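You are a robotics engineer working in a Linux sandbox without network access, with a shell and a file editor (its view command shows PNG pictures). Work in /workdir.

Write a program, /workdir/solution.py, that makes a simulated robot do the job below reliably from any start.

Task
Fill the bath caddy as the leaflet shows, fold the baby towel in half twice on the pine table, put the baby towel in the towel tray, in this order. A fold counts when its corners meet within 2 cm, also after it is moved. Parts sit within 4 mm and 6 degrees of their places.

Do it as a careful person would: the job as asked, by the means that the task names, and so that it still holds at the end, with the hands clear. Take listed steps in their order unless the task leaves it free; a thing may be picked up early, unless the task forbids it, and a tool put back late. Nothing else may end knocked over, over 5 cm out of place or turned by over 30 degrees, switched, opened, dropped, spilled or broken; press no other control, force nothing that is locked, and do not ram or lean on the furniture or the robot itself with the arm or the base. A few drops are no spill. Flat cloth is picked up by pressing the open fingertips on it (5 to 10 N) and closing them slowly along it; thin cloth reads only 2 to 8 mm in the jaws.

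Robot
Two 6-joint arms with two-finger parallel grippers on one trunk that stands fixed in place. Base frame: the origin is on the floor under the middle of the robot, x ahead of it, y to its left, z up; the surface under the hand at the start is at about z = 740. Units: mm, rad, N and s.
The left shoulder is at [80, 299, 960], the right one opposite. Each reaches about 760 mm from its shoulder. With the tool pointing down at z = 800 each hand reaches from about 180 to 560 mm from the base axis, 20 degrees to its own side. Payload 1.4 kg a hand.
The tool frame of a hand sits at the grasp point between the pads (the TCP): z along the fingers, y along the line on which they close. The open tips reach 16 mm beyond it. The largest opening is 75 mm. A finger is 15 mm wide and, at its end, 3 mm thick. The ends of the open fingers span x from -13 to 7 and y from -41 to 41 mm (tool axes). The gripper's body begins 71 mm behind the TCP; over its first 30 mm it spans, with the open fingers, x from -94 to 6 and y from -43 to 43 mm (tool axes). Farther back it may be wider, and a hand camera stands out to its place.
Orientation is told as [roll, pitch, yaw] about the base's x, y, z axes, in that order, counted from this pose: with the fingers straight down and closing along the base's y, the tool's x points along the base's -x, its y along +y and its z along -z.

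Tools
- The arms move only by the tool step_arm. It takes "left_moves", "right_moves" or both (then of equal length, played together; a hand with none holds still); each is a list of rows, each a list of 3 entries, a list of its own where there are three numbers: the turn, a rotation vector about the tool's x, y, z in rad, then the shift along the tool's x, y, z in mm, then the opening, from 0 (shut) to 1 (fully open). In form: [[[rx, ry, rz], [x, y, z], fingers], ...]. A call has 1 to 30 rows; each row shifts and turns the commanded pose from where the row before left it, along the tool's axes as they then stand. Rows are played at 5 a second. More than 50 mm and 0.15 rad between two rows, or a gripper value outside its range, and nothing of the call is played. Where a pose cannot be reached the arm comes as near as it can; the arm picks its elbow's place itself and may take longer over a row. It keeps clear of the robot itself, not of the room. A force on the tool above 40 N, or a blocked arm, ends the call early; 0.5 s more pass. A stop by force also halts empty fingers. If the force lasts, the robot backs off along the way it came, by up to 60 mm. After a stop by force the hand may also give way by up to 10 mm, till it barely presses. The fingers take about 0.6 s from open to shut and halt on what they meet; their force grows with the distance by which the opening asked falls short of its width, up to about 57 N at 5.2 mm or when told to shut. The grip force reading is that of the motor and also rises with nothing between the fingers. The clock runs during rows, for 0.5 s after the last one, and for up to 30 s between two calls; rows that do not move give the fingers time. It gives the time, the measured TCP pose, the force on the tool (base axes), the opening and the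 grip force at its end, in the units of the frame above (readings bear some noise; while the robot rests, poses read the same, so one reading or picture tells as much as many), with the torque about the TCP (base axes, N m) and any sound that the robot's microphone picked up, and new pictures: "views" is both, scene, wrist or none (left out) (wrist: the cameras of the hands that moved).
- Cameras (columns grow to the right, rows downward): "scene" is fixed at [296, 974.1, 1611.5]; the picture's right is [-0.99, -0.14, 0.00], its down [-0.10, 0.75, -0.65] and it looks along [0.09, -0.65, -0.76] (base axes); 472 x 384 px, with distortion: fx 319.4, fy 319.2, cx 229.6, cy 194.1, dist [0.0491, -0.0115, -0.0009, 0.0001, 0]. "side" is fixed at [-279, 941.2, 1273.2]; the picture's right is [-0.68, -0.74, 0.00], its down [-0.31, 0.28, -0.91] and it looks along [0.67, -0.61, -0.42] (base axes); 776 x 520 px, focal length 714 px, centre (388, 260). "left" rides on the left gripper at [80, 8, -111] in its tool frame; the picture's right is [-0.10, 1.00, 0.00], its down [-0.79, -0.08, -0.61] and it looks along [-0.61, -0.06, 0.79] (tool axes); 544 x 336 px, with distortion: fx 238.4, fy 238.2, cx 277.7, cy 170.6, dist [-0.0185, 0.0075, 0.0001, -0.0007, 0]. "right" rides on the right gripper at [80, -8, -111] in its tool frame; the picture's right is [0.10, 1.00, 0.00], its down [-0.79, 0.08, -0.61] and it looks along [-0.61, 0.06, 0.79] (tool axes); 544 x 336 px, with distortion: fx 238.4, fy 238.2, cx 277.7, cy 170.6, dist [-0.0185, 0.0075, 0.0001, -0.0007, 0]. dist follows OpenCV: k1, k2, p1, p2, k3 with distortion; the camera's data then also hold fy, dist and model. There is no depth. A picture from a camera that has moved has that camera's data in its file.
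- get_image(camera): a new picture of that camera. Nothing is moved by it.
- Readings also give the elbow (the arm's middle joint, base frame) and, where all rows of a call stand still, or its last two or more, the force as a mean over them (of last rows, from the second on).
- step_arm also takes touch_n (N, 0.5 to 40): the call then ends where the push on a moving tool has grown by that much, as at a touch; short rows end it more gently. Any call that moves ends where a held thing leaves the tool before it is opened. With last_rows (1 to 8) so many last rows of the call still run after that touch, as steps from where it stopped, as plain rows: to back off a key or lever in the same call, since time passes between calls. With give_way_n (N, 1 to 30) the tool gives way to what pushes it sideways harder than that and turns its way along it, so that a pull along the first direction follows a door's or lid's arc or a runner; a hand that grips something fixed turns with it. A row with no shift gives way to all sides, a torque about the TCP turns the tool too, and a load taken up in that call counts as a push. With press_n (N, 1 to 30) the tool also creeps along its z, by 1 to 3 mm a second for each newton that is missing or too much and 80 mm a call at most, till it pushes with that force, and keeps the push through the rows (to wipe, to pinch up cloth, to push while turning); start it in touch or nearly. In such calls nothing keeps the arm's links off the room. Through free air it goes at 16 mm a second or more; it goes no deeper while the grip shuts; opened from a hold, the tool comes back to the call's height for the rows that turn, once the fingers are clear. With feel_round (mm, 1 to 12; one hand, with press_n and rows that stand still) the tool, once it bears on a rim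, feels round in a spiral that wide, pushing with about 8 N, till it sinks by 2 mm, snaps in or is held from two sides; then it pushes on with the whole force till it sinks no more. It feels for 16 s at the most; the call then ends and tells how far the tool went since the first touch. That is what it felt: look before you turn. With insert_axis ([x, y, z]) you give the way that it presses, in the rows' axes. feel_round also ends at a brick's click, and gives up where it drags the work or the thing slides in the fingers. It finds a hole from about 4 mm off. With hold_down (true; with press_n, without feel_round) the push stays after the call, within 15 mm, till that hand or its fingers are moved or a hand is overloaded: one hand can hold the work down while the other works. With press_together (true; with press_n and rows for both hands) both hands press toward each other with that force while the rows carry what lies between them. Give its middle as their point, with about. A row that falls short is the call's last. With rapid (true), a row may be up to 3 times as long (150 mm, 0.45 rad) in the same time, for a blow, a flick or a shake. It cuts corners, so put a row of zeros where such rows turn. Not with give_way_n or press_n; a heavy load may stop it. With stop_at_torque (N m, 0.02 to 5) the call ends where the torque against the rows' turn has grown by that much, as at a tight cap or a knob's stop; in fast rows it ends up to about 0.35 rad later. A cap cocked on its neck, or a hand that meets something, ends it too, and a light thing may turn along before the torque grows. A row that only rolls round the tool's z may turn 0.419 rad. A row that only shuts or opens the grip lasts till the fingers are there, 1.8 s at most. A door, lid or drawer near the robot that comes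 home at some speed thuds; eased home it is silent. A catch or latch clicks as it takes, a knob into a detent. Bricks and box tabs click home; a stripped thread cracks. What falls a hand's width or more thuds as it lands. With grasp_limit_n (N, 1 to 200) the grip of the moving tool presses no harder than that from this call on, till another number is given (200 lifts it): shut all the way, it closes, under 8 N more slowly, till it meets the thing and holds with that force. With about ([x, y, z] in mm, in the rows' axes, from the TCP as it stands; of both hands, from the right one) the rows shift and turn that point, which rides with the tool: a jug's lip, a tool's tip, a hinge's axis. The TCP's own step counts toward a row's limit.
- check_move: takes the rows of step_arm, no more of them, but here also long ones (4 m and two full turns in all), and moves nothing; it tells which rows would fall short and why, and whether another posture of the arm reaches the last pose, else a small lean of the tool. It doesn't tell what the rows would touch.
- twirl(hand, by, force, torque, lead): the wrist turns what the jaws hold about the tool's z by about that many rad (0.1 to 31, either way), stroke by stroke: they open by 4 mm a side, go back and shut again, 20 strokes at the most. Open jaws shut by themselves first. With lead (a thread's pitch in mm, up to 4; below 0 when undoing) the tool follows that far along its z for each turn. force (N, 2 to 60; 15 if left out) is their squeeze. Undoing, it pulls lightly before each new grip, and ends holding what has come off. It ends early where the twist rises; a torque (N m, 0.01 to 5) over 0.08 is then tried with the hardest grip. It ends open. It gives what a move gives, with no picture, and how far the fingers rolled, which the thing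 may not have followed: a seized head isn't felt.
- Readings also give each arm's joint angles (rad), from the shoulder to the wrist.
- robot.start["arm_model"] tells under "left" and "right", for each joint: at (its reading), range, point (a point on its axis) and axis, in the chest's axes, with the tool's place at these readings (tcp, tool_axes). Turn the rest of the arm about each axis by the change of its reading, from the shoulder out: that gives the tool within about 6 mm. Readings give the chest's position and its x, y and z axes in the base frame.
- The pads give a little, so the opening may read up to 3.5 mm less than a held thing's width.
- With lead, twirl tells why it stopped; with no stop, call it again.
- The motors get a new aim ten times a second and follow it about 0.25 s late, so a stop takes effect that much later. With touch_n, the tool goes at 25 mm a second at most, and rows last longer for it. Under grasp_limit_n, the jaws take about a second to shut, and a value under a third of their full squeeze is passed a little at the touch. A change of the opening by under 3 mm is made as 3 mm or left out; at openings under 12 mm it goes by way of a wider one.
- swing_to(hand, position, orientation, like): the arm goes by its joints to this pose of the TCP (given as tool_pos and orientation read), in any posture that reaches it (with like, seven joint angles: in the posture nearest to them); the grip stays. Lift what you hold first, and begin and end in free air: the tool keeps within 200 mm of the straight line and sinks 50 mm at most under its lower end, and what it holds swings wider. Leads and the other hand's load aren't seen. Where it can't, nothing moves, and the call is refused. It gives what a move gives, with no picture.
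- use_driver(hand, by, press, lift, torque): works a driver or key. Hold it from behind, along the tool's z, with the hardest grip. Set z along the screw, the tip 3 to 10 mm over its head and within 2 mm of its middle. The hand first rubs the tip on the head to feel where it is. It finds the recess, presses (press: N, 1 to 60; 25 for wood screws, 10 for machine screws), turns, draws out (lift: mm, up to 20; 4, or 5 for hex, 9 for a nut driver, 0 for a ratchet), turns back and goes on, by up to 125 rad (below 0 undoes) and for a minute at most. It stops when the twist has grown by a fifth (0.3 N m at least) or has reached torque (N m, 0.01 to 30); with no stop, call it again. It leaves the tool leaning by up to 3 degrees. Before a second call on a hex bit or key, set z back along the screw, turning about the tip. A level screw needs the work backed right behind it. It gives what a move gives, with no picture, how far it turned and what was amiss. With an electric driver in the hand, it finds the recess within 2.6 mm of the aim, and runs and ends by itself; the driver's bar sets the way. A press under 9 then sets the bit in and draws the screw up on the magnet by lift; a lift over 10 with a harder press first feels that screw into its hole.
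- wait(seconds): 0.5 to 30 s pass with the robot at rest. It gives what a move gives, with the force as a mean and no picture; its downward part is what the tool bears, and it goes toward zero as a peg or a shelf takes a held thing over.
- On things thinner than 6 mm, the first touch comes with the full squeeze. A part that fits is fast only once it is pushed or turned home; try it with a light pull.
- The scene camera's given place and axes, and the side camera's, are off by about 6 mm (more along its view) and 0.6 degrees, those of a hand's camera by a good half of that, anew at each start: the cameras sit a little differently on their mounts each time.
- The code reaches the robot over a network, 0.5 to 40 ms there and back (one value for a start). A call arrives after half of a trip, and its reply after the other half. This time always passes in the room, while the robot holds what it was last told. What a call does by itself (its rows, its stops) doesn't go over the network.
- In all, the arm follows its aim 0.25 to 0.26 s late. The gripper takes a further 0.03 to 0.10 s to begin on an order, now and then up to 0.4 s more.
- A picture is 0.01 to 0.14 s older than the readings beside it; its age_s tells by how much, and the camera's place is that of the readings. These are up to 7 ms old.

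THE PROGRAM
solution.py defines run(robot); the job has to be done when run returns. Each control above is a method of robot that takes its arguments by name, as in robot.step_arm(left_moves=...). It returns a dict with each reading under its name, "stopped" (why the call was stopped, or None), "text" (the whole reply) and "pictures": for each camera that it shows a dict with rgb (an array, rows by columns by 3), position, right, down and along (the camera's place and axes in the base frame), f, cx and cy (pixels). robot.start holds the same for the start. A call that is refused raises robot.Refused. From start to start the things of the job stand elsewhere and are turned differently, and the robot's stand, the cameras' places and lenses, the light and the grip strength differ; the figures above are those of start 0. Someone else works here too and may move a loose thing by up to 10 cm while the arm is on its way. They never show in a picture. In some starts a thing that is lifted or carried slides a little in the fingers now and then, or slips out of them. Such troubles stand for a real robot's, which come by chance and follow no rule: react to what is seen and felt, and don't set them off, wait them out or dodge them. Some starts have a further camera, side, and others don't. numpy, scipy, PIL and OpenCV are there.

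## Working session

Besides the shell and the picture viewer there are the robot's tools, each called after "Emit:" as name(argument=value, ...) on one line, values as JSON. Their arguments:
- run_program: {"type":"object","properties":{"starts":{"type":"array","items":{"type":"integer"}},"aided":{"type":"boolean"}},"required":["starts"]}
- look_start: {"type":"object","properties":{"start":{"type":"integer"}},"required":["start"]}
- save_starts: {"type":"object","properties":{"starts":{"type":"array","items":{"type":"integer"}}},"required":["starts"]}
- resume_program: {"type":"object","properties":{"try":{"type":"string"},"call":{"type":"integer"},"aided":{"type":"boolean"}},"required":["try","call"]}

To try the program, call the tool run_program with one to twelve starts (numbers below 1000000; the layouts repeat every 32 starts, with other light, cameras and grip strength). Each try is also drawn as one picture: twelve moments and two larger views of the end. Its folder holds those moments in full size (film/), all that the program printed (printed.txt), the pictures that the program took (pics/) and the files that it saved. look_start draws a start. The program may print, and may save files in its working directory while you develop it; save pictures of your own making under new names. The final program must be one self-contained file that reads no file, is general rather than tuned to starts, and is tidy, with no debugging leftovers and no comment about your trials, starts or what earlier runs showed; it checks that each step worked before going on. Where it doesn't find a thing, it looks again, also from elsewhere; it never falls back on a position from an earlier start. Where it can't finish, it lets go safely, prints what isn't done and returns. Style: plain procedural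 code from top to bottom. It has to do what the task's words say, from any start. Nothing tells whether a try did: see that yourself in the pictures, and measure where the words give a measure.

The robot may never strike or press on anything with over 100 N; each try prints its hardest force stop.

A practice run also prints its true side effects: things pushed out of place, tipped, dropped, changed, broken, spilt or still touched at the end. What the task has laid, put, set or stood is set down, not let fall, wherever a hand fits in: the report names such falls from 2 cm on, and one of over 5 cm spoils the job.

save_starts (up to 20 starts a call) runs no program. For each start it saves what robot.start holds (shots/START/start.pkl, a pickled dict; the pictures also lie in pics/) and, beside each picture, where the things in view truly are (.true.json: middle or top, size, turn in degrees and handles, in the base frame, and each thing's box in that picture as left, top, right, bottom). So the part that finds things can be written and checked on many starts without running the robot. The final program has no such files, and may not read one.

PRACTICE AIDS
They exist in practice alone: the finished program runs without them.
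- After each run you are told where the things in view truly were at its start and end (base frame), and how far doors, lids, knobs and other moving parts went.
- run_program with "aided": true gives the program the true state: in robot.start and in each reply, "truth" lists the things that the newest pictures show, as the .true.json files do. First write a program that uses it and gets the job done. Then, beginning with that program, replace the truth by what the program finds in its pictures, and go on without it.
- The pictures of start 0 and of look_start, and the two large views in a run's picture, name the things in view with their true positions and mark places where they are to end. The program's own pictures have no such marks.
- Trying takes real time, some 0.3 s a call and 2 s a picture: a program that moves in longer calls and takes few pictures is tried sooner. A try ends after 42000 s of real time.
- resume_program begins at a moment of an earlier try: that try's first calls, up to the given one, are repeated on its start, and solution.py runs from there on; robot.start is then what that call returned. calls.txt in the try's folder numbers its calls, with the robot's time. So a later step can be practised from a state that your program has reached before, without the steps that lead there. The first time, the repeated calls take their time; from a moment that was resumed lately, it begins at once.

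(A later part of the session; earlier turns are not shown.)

```bash
cd /workdir && ls && wc -l src/*
```

```text
dev
pics
runs
shots
solution.py
src
src_049
src_050
src_051
src_053
src_057
src_070
src_075
src_077
src_078
src_091
src_093
src_103
src_104
start0
tmp
    21 src/p0_head.py
   351 src/p1_arm.py
    29 src/p1b_solids.py
   270 src/p2_cam.py
   164 src/p3_see.py
   158 src/p4_things.py
   225 src/p5_plan.py
   441 src/p6_caddy.py
   510 src/p7_towel.py
    37 src/p8_run.py
  2206 total
```

```bash
cd /workdir && cat src/p7_towel.py
```

```text
# ---------------------------------------------------------- seeing the towel
# An edge's frame lies at its middle, with x into the cloth.

TOWEL_LENGTH, TOWEL_WIDTH = 338.0, 260.0
TOWEL_SHAPES = [(345, 260), (175, 266), (178, 138)]
TRAY_PARTS = [(block(228, 188, (0, 18, 4), (28, 18, 0)), "sky")]
TRAY_SOLID = (0, 0, 114, 94, 18, 0, 28)


def with_tray(world):
    return gather(bodies(world) + [(world.tray, [TRAY_SOLID])])


def patch_box(views, colour, height):
    """The frame and the size of the least rectangle round the largest patch of a colour on a level, or None."""
    centre = np.array([450.0, -50.0])
    charts = [from_above(view, colour_map(view, colour), centre, (800, 1200), TABLE + height, 2.0) for view in views]
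    share = sum(chart * seen for chart, seen in charts) / (sum(seen for _, seen in charts) + 0.01)
    rims = cv2.findContours(cv2.morphologyEx(np.uint8(share > 0.4), cv2.MORPH_OPEN, np.ones((3, 3))), cv2.RETR_EXTERNAL, cv2.CHAIN_APPROX_NONE)[0]
    rims = [rim for rim in rims if cv2.contourArea(rim) > 2000]
    if not rims:
        return None
    rim = max(rims, key=cv2.contourArea)
    R = rot_z(wrap(np.radians(cv2.minAreaRect(rim)[2]), np.pi / 2))
    points = (centre + 2 * rim[:, 0] - np.array(share.shape[::-1]) + 1) @ R[:2, :2]
    return (R @ np.r_[(points.min(0) + points.max(0)) / 2, TABLE], R), np.ptp(points, axis=0) + 2


def edge_of(frame, size, quarter, height):
    """An edge of a rectangle and its half length: the near, right, far or left one for quarter 0 to 3."""
    R = frame[1] @ rot_z(quarter * np.pi / 2)
    return (frame[0] - R[:, 0] * size[quarter % 2] / 2 + height * UP, R), size[1 - quarter % 2] / 2


def cloth_ends(view, spots, outward, search, screens):
    """How far out from each spot the picture shows the cloth to end, and where it shows that plainly."""
    offsets = np.arange(-search - 6, search + 6.01, 0.5)
    points = spots[:, None] + offsets[:, None] * outward
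    pixels = project(view, points).reshape(*points.shape[:2], 2)
    seen = in_sight(view, pixels) & ~screened(view.p, points.reshape(-1, 3), screens).reshape(points.shape[:2])
    cloth, unseen = np.cumsum(sample(colour_map(view, "purple"), pixels), 1), np.cumsum(~seen, 1)
    drop = (2 * cloth[:, 12:-12] - cloth[:, :-24] - cloth[:, 24:]) / 12 * (unseen[:, 24:] == unseen[:, :-24])
    return offsets[12 + drop.argmax(1)], drop.max(1) > 0.6


def see_edge(views, edge, half, screens, search=35):
    """An edge of the towel and its half length, as pictures show it and the two edges beside it; None if they don't."""
    for reach in (search, 12):
        lines = [(np.array([[0, y, 0] for y in np.linspace(15 - half, half - 15, 24)]), np.array([-1, 0, 0]))]
        lines += [(np.array([[x, side * half, 0] for x in range(15, 100, 7)]), np.array([0, side, 0])) for side in (1, -1)]
        rows = []
        for (spots, outward), view in product(lines, views):
            found, plain = cloth_ends(view, placed(spots, edge), edge[1] @ outward, reach, screens)
            rows += [[*outward[:2], abs(outward[1]), np.cross(spot, outward)[2] * 1e-3, gap] for spot, gap in zip(spots[plain], found[plain])]
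        rows = np.reshape(rows, (-1, 5))
        if (rows[:, 2] == 0).sum() < 6 or (rows[:, 2] == 1).sum() < 4:
            return None
        step = robust_step(rows[:, :4], -rows[:, 4], reach / 6, np.diag(1 / np.square([40, 40, 5, 100])), np.zeros(4))[0]
        edge, half = compose(edge, (np.r_[step[:2], 0], rot_z(step[3] * 1e-3))), half + step[2]
    return edge, half


def corner_offset(view, edge, side, screens):
    """How far the corner on one side of a long edge lies from where that edge has it, by one picture alone."""
    lines = [([[0, side * y, 0] for y in range(55, 121, 5)], [-1, 0, 0]), ([[x, side * TOWEL_WIDTH / 2, 0] for x in range(7, 50, 3)], [0, side, 0])]
    ends = [(edge[1] @ outward, *cloth_ends(view, placed(np.array(spots, float), edge), edge[1] @ outward, 14, screens)) for spots, outward in lines]
    return sum((outward * np.median(found[plain]) for outward, found, plain in ends if plain.sum() > 3), np.zeros(3))


def hover_at(arm, world, point):
    """Go to high above a point, with the camera on the table ahead."""
    lean = np.interp(np.linalg.norm(point[:2] - shoulder(arm)[:2]), [260, 390, 450, 510], [-0.08, 0.14, 0.28, 0.48])
    R = rot_z(heading(arm, point)) @ rot_y(-lean) @ tool_axes(-heading(arm, point))
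    follow((arm, travel(arm, world, lifted(arm, (np.r_[point[:2], TABLE], R), 250))), rest=2)


def view_table(arm, world, place):
    hover_at(arm, world, np.array(place, float))
    return look(arm)


def see_towel(world):
    """The towel's outline in pictures from both hands, and how often that shows it to be folded (None: crumpled)."""
    views = []
    for places in ([(250, 270), (250, -160)], [(390, 200), (390, -90)], [(300, 420), (330, -330)]):
        views += [view_table(arm, world, place) for arm, place in zip(world.arms, places)]
        box = patch_box(views, "purple", 8)
        if box and len(views) > 2:
            folds = [k for k, shape in enumerate(TOWEL_SHAPES) if np.abs(box[1] - shape).max() < 28]
            return Record(views=views, frame=box[0], size=box[1], folds=folds[0] if folds else None)
    raise Trouble("the towel was not found")


def towel_edge(world, towel, quarter):
    height = (3, 7, 14)[towel.folds]
    found = see_edge(towel.views, *edge_of(*patch_box(towel.views, "purple", height), quarter, height), with_tray(world))
    if found is None:
        raise Trouble("the towel's edge was not seen")
    return found


def tray_in(view, world):
    """Find the tray in a picture, where it was or where its colour is. Its frame has x along its long sides."""
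    guesses = [world.tray] if world.tray else []
    box = patch_box([view], "sky", 28)
    if box and np.abs(np.sort(box[1])[::-1] - np.multiply(TRAY_SOLID[2:4], 2)).max() < 20:
        (p, R), size = box
        guesses.append((p, rot_z(wrap(yaw_of(R) + (size[0] < size[1]) * np.pi / 2, np.pi))))
    fits = [fit_outline([view], TRAY_PARTS, pose, freedom(pose, [10, 10, 3], [10, 10, 60]), None, (12, 8, 5, 3, 2, 2)) for pose in guesses]
    (p, R), share, count = max(fits, key=lambda fit: fit[1] * fit[2], default=((None, None), 0, 0))
    if share < 0.55 or count < 60:
        return None
    world.tray = levelled((np.r_[p[:2], TABLE], R))
    return world.tray


def see_tray(arm, world):
    for place in [(330, -250), (400, -330), (400, -150), (270, -400), (480, -280)]:
        tray = tray_in(view_table(arm, world, place), world)
        if tray:
            return tray
    raise Trouble("the towel tray was not found")


# --------------------------------------------------------- handling the towel
# An edge is taken between one finger on the cloth and one on the table beside it.
# The hand is placed by a point of its own, most often the pinch between the tips.

PINCH = np.array([1.0, 0.0, 12.0])
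TILTS = np.arange(-0.7, 0.71, 0.05)


def cloth_pose(arm, solids, point, inward, sense, scoop, aside, opening=None):
    """The tool's pose for a pinch at a point, with the jaws closing along inward, and how awkward it is. The tips tilt
    to the left by aside, and inward as nearly by scoop as reach and solids allow. With an opening, the inner tip
    is over the point and the lower one on the table."""
    across = np.cross(UP, inward)
    upright = rot(aside * inward) @ tool_axes(np.arctan2(sense * across[1], sense * across[0]))
    best = Record(cost=np.inf, pose=None)
    for dislike, ahead in sorted((16 * (ahead - scoop) ** 2, ahead) for ahead in ([scoop] if opening else TILTS)):
        if dislike > best.cost:
            break
        R = rot(-ahead * across) @ upright
        p = point - R @ PINCH
        if opening:
            tips = [R @ [1, side * (opening / 2 + 1.5), 16] for side in (-sense, sense)]
            p = np.r_[(point - tips[0])[:2], TABLE + 1 - min(tips[0][2], tips[1][2])]
        q = motors_for(arm, p, R)
        if slack(q) > 0.06:
            body = arm_spheres(arm, q, hand_spheres(opening) if opening else PALM)
            gap = min(clearance(body, solids), lowest(body[-len(PALM) - 3:]) - TABLE - 15)
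            cost = dislike + (max(1.05 - elbow_bend(arm, q), 0) / 0.3) ** 2 + max(2 - gap, 0) ** 2
            best = Record(cost=cost, pose=(p, R)) if cost < best.cost else best
    return best


def beside(world, arm, pose, margin=40):
    """The solids in the way of one arm while the other holds a pose, if any."""
    spheres = [] if pose is None else arm_spheres(arm, motors_for(arm, *pose), PALM) + [0, 0, 0, margin]
    return gather(bodies(world) + [((np.array([x, y, z]), np.eye(3)), [(0, 0, r, r, r, -r, r)]) for x, y, z, r in spheres])


def glide(arms, paths, step=18.0, **options):
    """Take each arm's pinch straight through the poses of its path, all arms in step."""
    ways, postures = [[tool_pose(arm), *path] for arm, path in zip(arms, paths)], [[] for _ in arms]
    for k in range(1, len(ways[0])):
        count = max(len(line(arm, way[k - 1], way[k], step, PINCH)) for arm, way in zip(arms, ways))
        for arm, way, run in zip(arms, ways, postures):
            run += line(arm, way[k - 1], way[k], step, PINCH, count)
    reply = follow(*zip(arms, postures), **options)
    gaps = [compose(invert(path[-1]), tool_pose(arm)) for arm, path in zip(arms, paths)]
    if any(np.linalg.norm(p) + 150 * np.linalg.norm(rot_vector(R)) > 45 for p, R in gaps):
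        for arm in arms:
            regain_command(arm, reply)
        raise Trouble("the arms fell short of their goal")


def set_jaws(arms, opening):
    """Go to an opening at once. A halt because the cloth moves in the jaws does no harm."""
    for _ in range(2):
        try:
            return play([(arm, [arm.command] * 2, [opening / 75] * 2) for arm in arms], grasp_limit_n=200)
        except Trouble as trouble:
            print("While working the jaws: %s" % trouble)


def hover_over(arms, world, poses, opening):
    """Bring the open hands over poses; two hands come from the sides."""
    for arm, (p, R) in list(zip(arms, poses))[::-1]:
        arm.grip = opening / 75
        wide = lifted(arm, (p + [10, 50 * arm.side, 0], R), 140) if len(arms) > 1 else lifted(arm, (p, R), 70)
        follow((arm, travel(arm, world, wide)), rest=2)
    if len(arms) > 1:
        glide(arms, [[lifted(arm, pose, height) for height in (130, 70)] for arm, pose in zip(arms, poses)], step=25, rest=2)


def press_on(arms, poses, depth, inside=np.zeros(3)):
    """From above, press the fingertips on the cloth. Gives the poses that the hands then strive for.
    Close to the tray they come down further inside, and make room by going outward."""
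    stops = [(inside, 45), (inside, 19), (0, 19), (0, 10)] if inside.any() else [(0, 10)]
    glide(arms, [[lifted(arm, (p + aside, R), height) for aside, height in stops] for arm, (p, R) in zip(arms, poses)], step=10, learn=0.6)
    pressed = [(p - depth * (UP + 0.3 * rot_z(heading(arm, p))[:, 0]), R) for arm, (p, R) in zip(arms, poses)]
    try:
        glide(arms, [[pose] for pose in pressed], step=6, learn=0)
    except Trouble as trouble:
        print("While pressing on the towel: %s" % trouble)
        pressed = [((p + pose[0]) / 2, R) for (p, R), pose in zip(pressed, poses)]
        glide(arms, [[pose] for pose in pressed], step=6, learn=0)
    if any(miss(arm, *pose, PINCH)[2] < -12 for arm, pose in zip(arms, poses)):
        raise Trouble("a finger came down on something")
    return pressed


def shut_from_outside(arm, pose, way, opening):
    """Shut the jaws while the hand goes a way inward, so that the inner finger doesn't drag the top layer."""
    commands = with_leads(arm, line(arm, pose, (pose[0] + way, pose[1]), 1, count=4))[0]
    grips = [width / 75 * (width > 12) for width in np.linspace(opening, 0, 5)[1:]]
    try:
        play([(arm, commands + commands[-1:], grips + [0])], grasp_limit_n=200)
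    except Trouble as trouble:
        print("While working the jaws: %s" % trouble)
        set_jaws([arm], 0)


def release(arms, opening):
    """Let the cloth go and rise from it."""
    set_jaws(arms, opening)
    for height, step in ((30, 10), (50, 25)):
        glide(arms, [[lifted(arm, tool_pose(arm), height)] for arm in arms], step=step, learn=0)


def hand_poses(world, hold, frame, knot):
    """The poses of the holding hands at a knot (x, y, height, scoop) of a frame whose x points into the cloth
    as it lay, and their cost. At height 0 the open fingers stand on the cloth."""
    (x, y, height, scoop), poses, cost = knot, [], 0
    for arm, aside, offset in zip(hold.arms, hold.asides, hold.offsets):
        point = np.r_[(placed(np.array([x, y + arm.side * (hold.taut if height else hold.apart) / 2, 0]), frame) + offset)[:2], TABLE + height]
        way = cloth_pose(arm, beside(world, hold.arms[0], poses[0] if poses else None), point, frame[1][:, 0], 1 if poses else -1,
                         scoop, aside, None if height else hold.opening)
        poses, cost = poses + [way.pose], cost + way.cost
    return poses, cost


def reachable_poses(world, hold, frame, knot):
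    poses, cost = hand_poses(world, hold, frame, knot)
    if np.isinf(cost + hold.cost):
        raise Trouble("the towel is out of reach")
    return poses


def plan_hold(world, arms, grip, stops):
    """A grip with its arms, its cost, and for each arm the sideways tilt that best suits all stops (frame, knot).
    That tilt stays the same till the release, or the hand would twist the cloth."""
    hold = Record(**vars(grip), arms=arms, asides=[], offsets=[np.zeros(3)] * len(arms), cost=np.inf)
    for count, arm in enumerate(arms):
        chosen, hold.cost = hold.asides[:count], np.inf
        for dislike, aside in sorted((grip.upright * (aside + arm.side * grip.splay) ** 2, aside) for aside in TILTS):
            if dislike < hold.cost:
                trial = Record(**{**vars(hold), "asides": chosen + [aside]})
                cost = dislike + sum(hand_poses(world, trial, *stop)[1] for stop in stops)
                hold.cost, hold.asides = min((hold.cost, hold.asides), (cost, trial.asides))
        if np.isinf(hold.cost):
            break
    return hold


def stand_back(world, busy):
    for arm in world.arms:
        if all(arm is not other for other in busy):
            hover_at(arm, world, shoulder(arm) + [190, 60 * arm.side, 0])


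def take_edge(world, hold, found):
    """Look at an edge of the towel from close by and grip it. Gives its frame."""
    stand_back(world, hold.arms)
    hover_over(hold.arms, world, reachable_poses(world, hold, found[0], hold.start), hold.opening)
    views = [look(arm) for arm in hold.arms]
    close = see_edge(views, *found, with_tray(world), 20)
    if close is None or np.linalg.norm(close[0][0] - found[0][0]) > 15:
        raise Trouble("the towel is not where it was")
    if hold.apart:
        hold.offsets = [corner_offset(view, close[0], arm.side, with_tray(world)) for arm, view in zip(hold.arms, views)]
    else:
        tray_in(views[0], world)
    poses, inward = reachable_poses(world, hold, close[0], hold.start), close[0][1][:, 0]
    fingers = finger_spheres(hold.opening)
    gap = clearance(np.c_[placed(fingers[:, :3], poses[-1]), fingers[:, 3]], gather([(world.tray, [TRAY_SOLID])]))
    pressed = press_on(hold.arms, poses, hold.depth, np.clip(8 - gap, 0, 24) * inward)
    if hold.advance:
        shut_from_outside(hold.arms[0], pressed[0], hold.advance * (inward - 0.2 * UP), hold.opening)
    else:
        set_jaws(hold.arms, 0)
    if any(not hold.least < arm.width < hold.least + 9 for arm in hold.arms):
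        raise Trouble("the towel's edge was not caught")
    return close[0]


def carry(world, hold, frame, knots):
    """Take the held edge through knots of a frame. Gives the level way by which each hand stays behind the last one."""
    paths = list(zip(*(reachable_poses(world, hold, frame, knot) for knot in knots)))
    glide(hold.arms, paths, learn=0)
    if any(arm.width < 0.6 * hold.least for arm in hold.arms):
        raise Trouble("the towel slipped out of the fingers")
    return np.array([miss(arm, *path[-1], PINCH) for arm, path in zip(hold.arms, paths)]) * [1, 1, 0]


# ---------------------------------------------------------- folding the towel
# The first fold leaves the top layer a little to the left, because the second
# fold takes more cloth from its outer layer than from its inner one.

SINGLE = Record(opening=36.0, start=(24, 0, 0, 0.1), depth=9.0, advance=0, least=1.2, upright=12, splay=0.15, apart=237.0, taut=253.0)
DOUBLE = Record(opening=44.0, start=(34, 0, 0, 0.4), depth=9.0, advance=17, least=3.0, upright=50, splay=0, apart=0, taut=0)
FOURFOLD = Record(opening=56.0, start=(38, 0, 0, 0.3), depth=9.0, advance=20, least=6.0, upright=20, splay=0, apart=0, taut=0)
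OPEN_TIPS = Record(opening=70.0, upright=20, splay=0, apart=0, taut=0)
FINGER_ROOM = 50.0
STAGGER = 12.5
HEM = 27.0
SHORTFALL = 3.0
SQUARED = -51.0
CLEAR_OF_TRUNK = 230.0


def slide_out(world, towel, distance):
    """Press the open fingertips on the flat towel's far end and draw it away from the robot."""
    frame = compose(towel.frame, (np.array([towel.size[0] / 2 - 75, 18, 0]), rot_z(np.pi / 2)))
    ends = [(frame, (0, 0, 0, 0)), ((frame[0] + [distance, 0, 0], frame[1]), (0, 0, 0, 0))]
    flat = Record(**{**vars(SINGLE), "apart": 0.0, "splay": 0.0})
    hold = min((plan_hold(world, [arm], flat, ends) for arm in world.arms), key=lambda hold: hold.cost)
    start, end = (reachable_poses(world, hold, *stop) for stop in ends)
    stand_back(world, hold.arms)
    hover_over(hold.arms, world, start, hold.opening)
    press_on(hold.arms, start, 6)
    glide(hold.arms, [[(end[0][0] - 6 * UP, end[0][1])]], step=8, learn=0)
    release(hold.arms, hold.opening)


def room_for(frame, solids, xs, y):
    """The least gap between the solids and a line on the table, along a frame's x."""
    return clearance(np.c_[placed(np.array([[x, y, 5] for x in xs], float), frame), np.zeros(len(xs))], solids)


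def free_place(world, nearest):
    """A frame for the first fold's line, close to the nearest one possible, with room for the cloth and for a finger at its right."""
    solids = with_tray(world)
    rims = [(range(-20, 180, 10), 130 + STAGGER, 14), (range(-20, 180, 10), -130, 10), (range(65, 110, 10), -130, FINGER_ROOM)]

    def crowding(shift):
        frame = compose(nearest, (np.r_[shift, 0], np.eye(3)))
        lacks = [max(wanted - room_for(frame, solids, xs, y), 0) for xs, y, wanted in rims]
        return np.square(lacks) @ [1, 1, 0.15] + np.square(shift) @ [0.02, 0.01]
    return compose(nearest, (np.r_[min(product(range(0, 71, 10), range(-60, 61, 3)), key=crowding), 0], np.eye(3)))


def turned_back(frame):
    return frame[0], frame[1] @ rot_z(np.pi)


def ease_tray_aside(world, distance):
    """Make room beside the towel: the fingertips draw the tray a little to the right by its wall."""
    arm, world.eased = world.arms[1], True
    frame = turned_back(see_tray(arm, world))
    stops = [(frame, (0, y, 21, 0)) for y in (60, 84 + distance, 70 + distance)]
    hold = plan_hold(world, [arm], OPEN_TIPS, stops)
    poses = [reachable_poses(world, hold, *stop)[0] for stop in stops]
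    hover_over([arm], world, poses[:1], hold.opening)
    seen = tray_in(look(arm), world)
    if seen and np.linalg.norm(seen[0] - frame[0]) > 10:
        world.eased = False
        raise Trouble("the tray is not where it was")
    glide([arm], [poses], step=8, learn=0)
    release([arm], hold.opening)
    see_tray(arm, world)


def fold_away(world, towel):
    """The first fold: both hands take the near edge, draw the towel flat and lay that edge on the far one."""
    found = towel_edge(world, towel, 0)
    p, R = found[0]
    slant = SINGLE.apart / 2 * abs(R[1, 0])
    if p[0] - slant < CLEAR_OF_TRUNK:
        return slide_out(world, towel, CLEAR_OF_TRUNK + 25 - p[0] + slant)
    fold = free_place(world, (np.r_[(p + (np.clip(p[0] - 15, 270, 310) + slant - p[0]) * R[:, 0])[:2], TABLE], R))
    room = room_for(fold, with_tray(world), range(65, 110, 10), -130)
    if room < FINGER_ROOM - 3 and not world.eased:
        return ease_tray_aside(world, min(FINGER_ROOM + 20 - room, 32))
    far = compose(fold, (np.array([TOWEL_LENGTH / 2, 0, 3]), np.eye(3)))
    draw = [(max(CLEAR_OF_TRUNK + slant - fold[0][0], -65), 0, 25, 0), (-65, 0, 166, 0)]
    lay = [(x, STAGGER, height, 0) for x, height in ((-169, 158), (-72, 88), (-HEM + 1, 43))]
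    hold = plan_hold(world, world.arms, SINGLE, [(found[0], SINGLE.start), (fold, draw[0]), (fold, draw[1]), (far, lay[-1])])
    edge = take_edge(world, hold, found)
    held = np.mean([placed(placed(PINCH, tool_pose(arm)), invert(edge))[0] for arm in hold.arms])
    carry(world, hold, edge, [(held, 0, 20, 0.05)])
    carry(world, hold, fold, draw)
    seen = see_edge([look(arm) for arm in hold.arms], turned_back(far), TOWEL_WIDTH / 2, with_tray(world), 45)
    far = turned_back(seen[0]) if seen else far
    behind = carry(world, hold, far, lay[:2])
    behind[:, 1] = behind[:, 1].mean()
    hold.offsets = behind + [corner_offset(look(arm), turned_back(far), -arm.side, with_tray(world)) for arm in hold.arms]
    carry(world, hold, far, lay[2:])
    release(hold.arms, 52)


def fold_aside(world, towel):
    """The second fold: one hand takes the middle of the right edge and lays it on the left one.
    The hand has to stay upright for that, so the right one may first draw the towel its way."""
    edge, half = found = towel_edge(world, towel, 1)
    solids, ways = with_tray(world), []
    room = room_for((edge[0], edge[1] @ rot_z(np.pi / 2)), solids, range(-30, 31, 10), 0)
    grip = Record(**{**vars(DOUBLE), "start": (34, 0, 0, np.interp(room, [22, 38], [0.1, 0.4]))})
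    for arm, draw in [(world.arms[0], 0)] + [(world.arms[1], draw) for draw in range(0, 151, 30)]:
        left = compose(edge, (np.array([TOWEL_WIDTH + STAGGER - draw, 0, 0]), np.eye(3)))
        if draw and room_for((left[0], left[1] @ rot_z(np.pi / 2)), solids, range(-90, 91, 10), TOWEL_WIDTH / 2 + 6) < 38:
            break
        hold = plan_hold(world, [arm], grip, [(edge, grip.start), (left, (-HEM, 0, 52, -0.15))])
        ways.append((hold.cost + (draw / 150) ** 2, hold, draw, left))
    _, hold, draw, left = min(ways, key=lambda way: way[0])
    carry(world, hold, take_edge(world, hold, found), [(22, 0, 16, 0.35), (96 - draw - min(draw, 40), 0, 105, 0), (125 - draw, 0, 118, 0)])
    longer = 0
    for search, x, height in ((45, -60, 90), (14, -HEM, 52)):
        seen = see_edge([look(hold.arms[0])], turned_back(left), half, solids, search)
        left, longer = (turned_back(seen[0]), np.clip(seen[1] - half, -6, 6)) if seen else (left, longer)
        scoop = reachable_poses(world, hold, left, (-HEM, 0, 52, -0.15))[0][1][:, 2] @ left[1][:, 0]
        hold.offsets = carry(world, hold, left, [(x + 20 * scoop, -longer - SHORTFALL, height, -0.15)])
    release(hold.arms, 52)


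def put_in_tray(world, towel):
    """Take the folded towel by its back and draw it over the rim into the tray."""
    arm, across = world.arms[1], (np.zeros(3), rot_z(np.pi / 2))
    tray, found = compose(see_tray(arm, world), across), towel_edge(world, towel, 1)
    way = [(150, 0, 70, 0.3), (100, 0, 80, 0.3), (40, 0, 76, 0.3), (-25, 0, 52, 0.3), (-62, 0, 24, 0.2)]
    hold = plan_hold(world, [arm], FOURFOLD, [(found[0], FOURFOLD.start), (tray, way[0]), (tray, way[-1])])
    carry(world, hold, take_edge(world, hold, found), [(-15, 0, 22, 0.3)])
    carry(world, hold, tray, way[:2])
    seen = tray_in(look(arm), world)
    carry(world, hold, compose(seen, across) if seen else tray, way[2:])
    release([arm], arm.width + 22)


def see_in_tray(arm, world):
    """From above, how far to the left of the tray's middle the towel's back lies; None if the towel isn't in there."""
    arm.grip = 0.0
    view = view_table(arm, world, (world.tray[0] - 65 * rot_z(heading(arm, world.tray[0]))[:, 0])[:2])
    tray, box = tray_in(view, world), patch_box([view], "purple", 22)
    if tray is None or box is None or np.abs(placed(box[0][0], invert(tray))[:2] / [40, 45]).max() > 1:
        return None
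    y = placed(box[0][0], invert(tray))[1] - 66
    found, plain = cloth_ends(view, placed(np.array([[x, y, 18] for x in range(-10, 61, 5)]), tray), -tray[1][:, 1], 25, None)
    return y - (np.median(found[plain]) if plain.any() else 0)


def stroke_top(arm, world, back, height):
    """The top layer falls behind on its way over the rim. Stroke it forward, with the layers under it against the tray's wall."""
    frame = compose(world.tray, (np.zeros(3), rot_z(np.pi / 2)))
    knots = [(x, -25, height, 0) for x in (back + 9, SQUARED + 28)]
    hold = plan_hold(world, [arm], FOURFOLD, [(frame, knot) for knot in knots])
    first, last = (reachable_poses(world, hold, frame, knot)[0] for knot in knots)
    hover_over([arm], world, [first], 0)
    glide([arm], [[lifted(arm, first, 16)]], step=10, learn=0.6)
    glide([arm], [[first]], step=4, learn=0)
    glide([arm], [[last]], step=5, learn=0)
    release([arm], 0)


def square_up(arm, world):
    """Tell whether the towel lies in the tray, and bring its layers together there."""
    for height in (24, 21, 18):
        back = see_in_tray(arm, world)
        if back is None or back > SQUARED:
            return back is not None
        stroke_top(arm, world, back, height)
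    return see_in_tray(arm, world) is not None


def let_towel_go(world):
    """After a mishap, lower whatever is still held of the towel, let go and get clear."""
    low = [arm for arm in world.arms if tool_pose(arm)[0][2] < OVER_ALL + 60]
    holding = [arm for arm in low if holds(arm)]
    try:
        if holding:
            glide(holding, [[(np.r_[p[:2], min(p[2], TABLE + 55)], R)] for p, R in map(tool_pose, holding)], learn=0)
    except Trouble as trouble:
        print("While lowering the towel: %s" % trouble)
    try:
        if low:
            release(low, 44)
    except Trouble as trouble:
        print("While getting clear: %s" % trouble)


def fold_and_put_away(world):
    """Look how far the towel has got and do the next step, till it lies folded in the tray."""
    see_tray(world.arms[1], world)
    for attempt in range(12):
        towel = see_towel(world)
        away = np.linalg.norm(towel.frame[0] - world.tray[0]) > 50
        if away and towel.folds is None:
            raise Trouble("the towel lies crumpled")
        try:
            if away:
                world.folds = towel.folds
                (fold_away, fold_aside, put_in_tray)[towel.folds](world, towel)
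            if world.folds == 2 and square_up(world.arms[1], world):
                return
        except Trouble as trouble:
            print("While handling the towel: %s" % trouble)
            let_towel_go(world)
    raise Trouble("the towel could not be brought any further")
```

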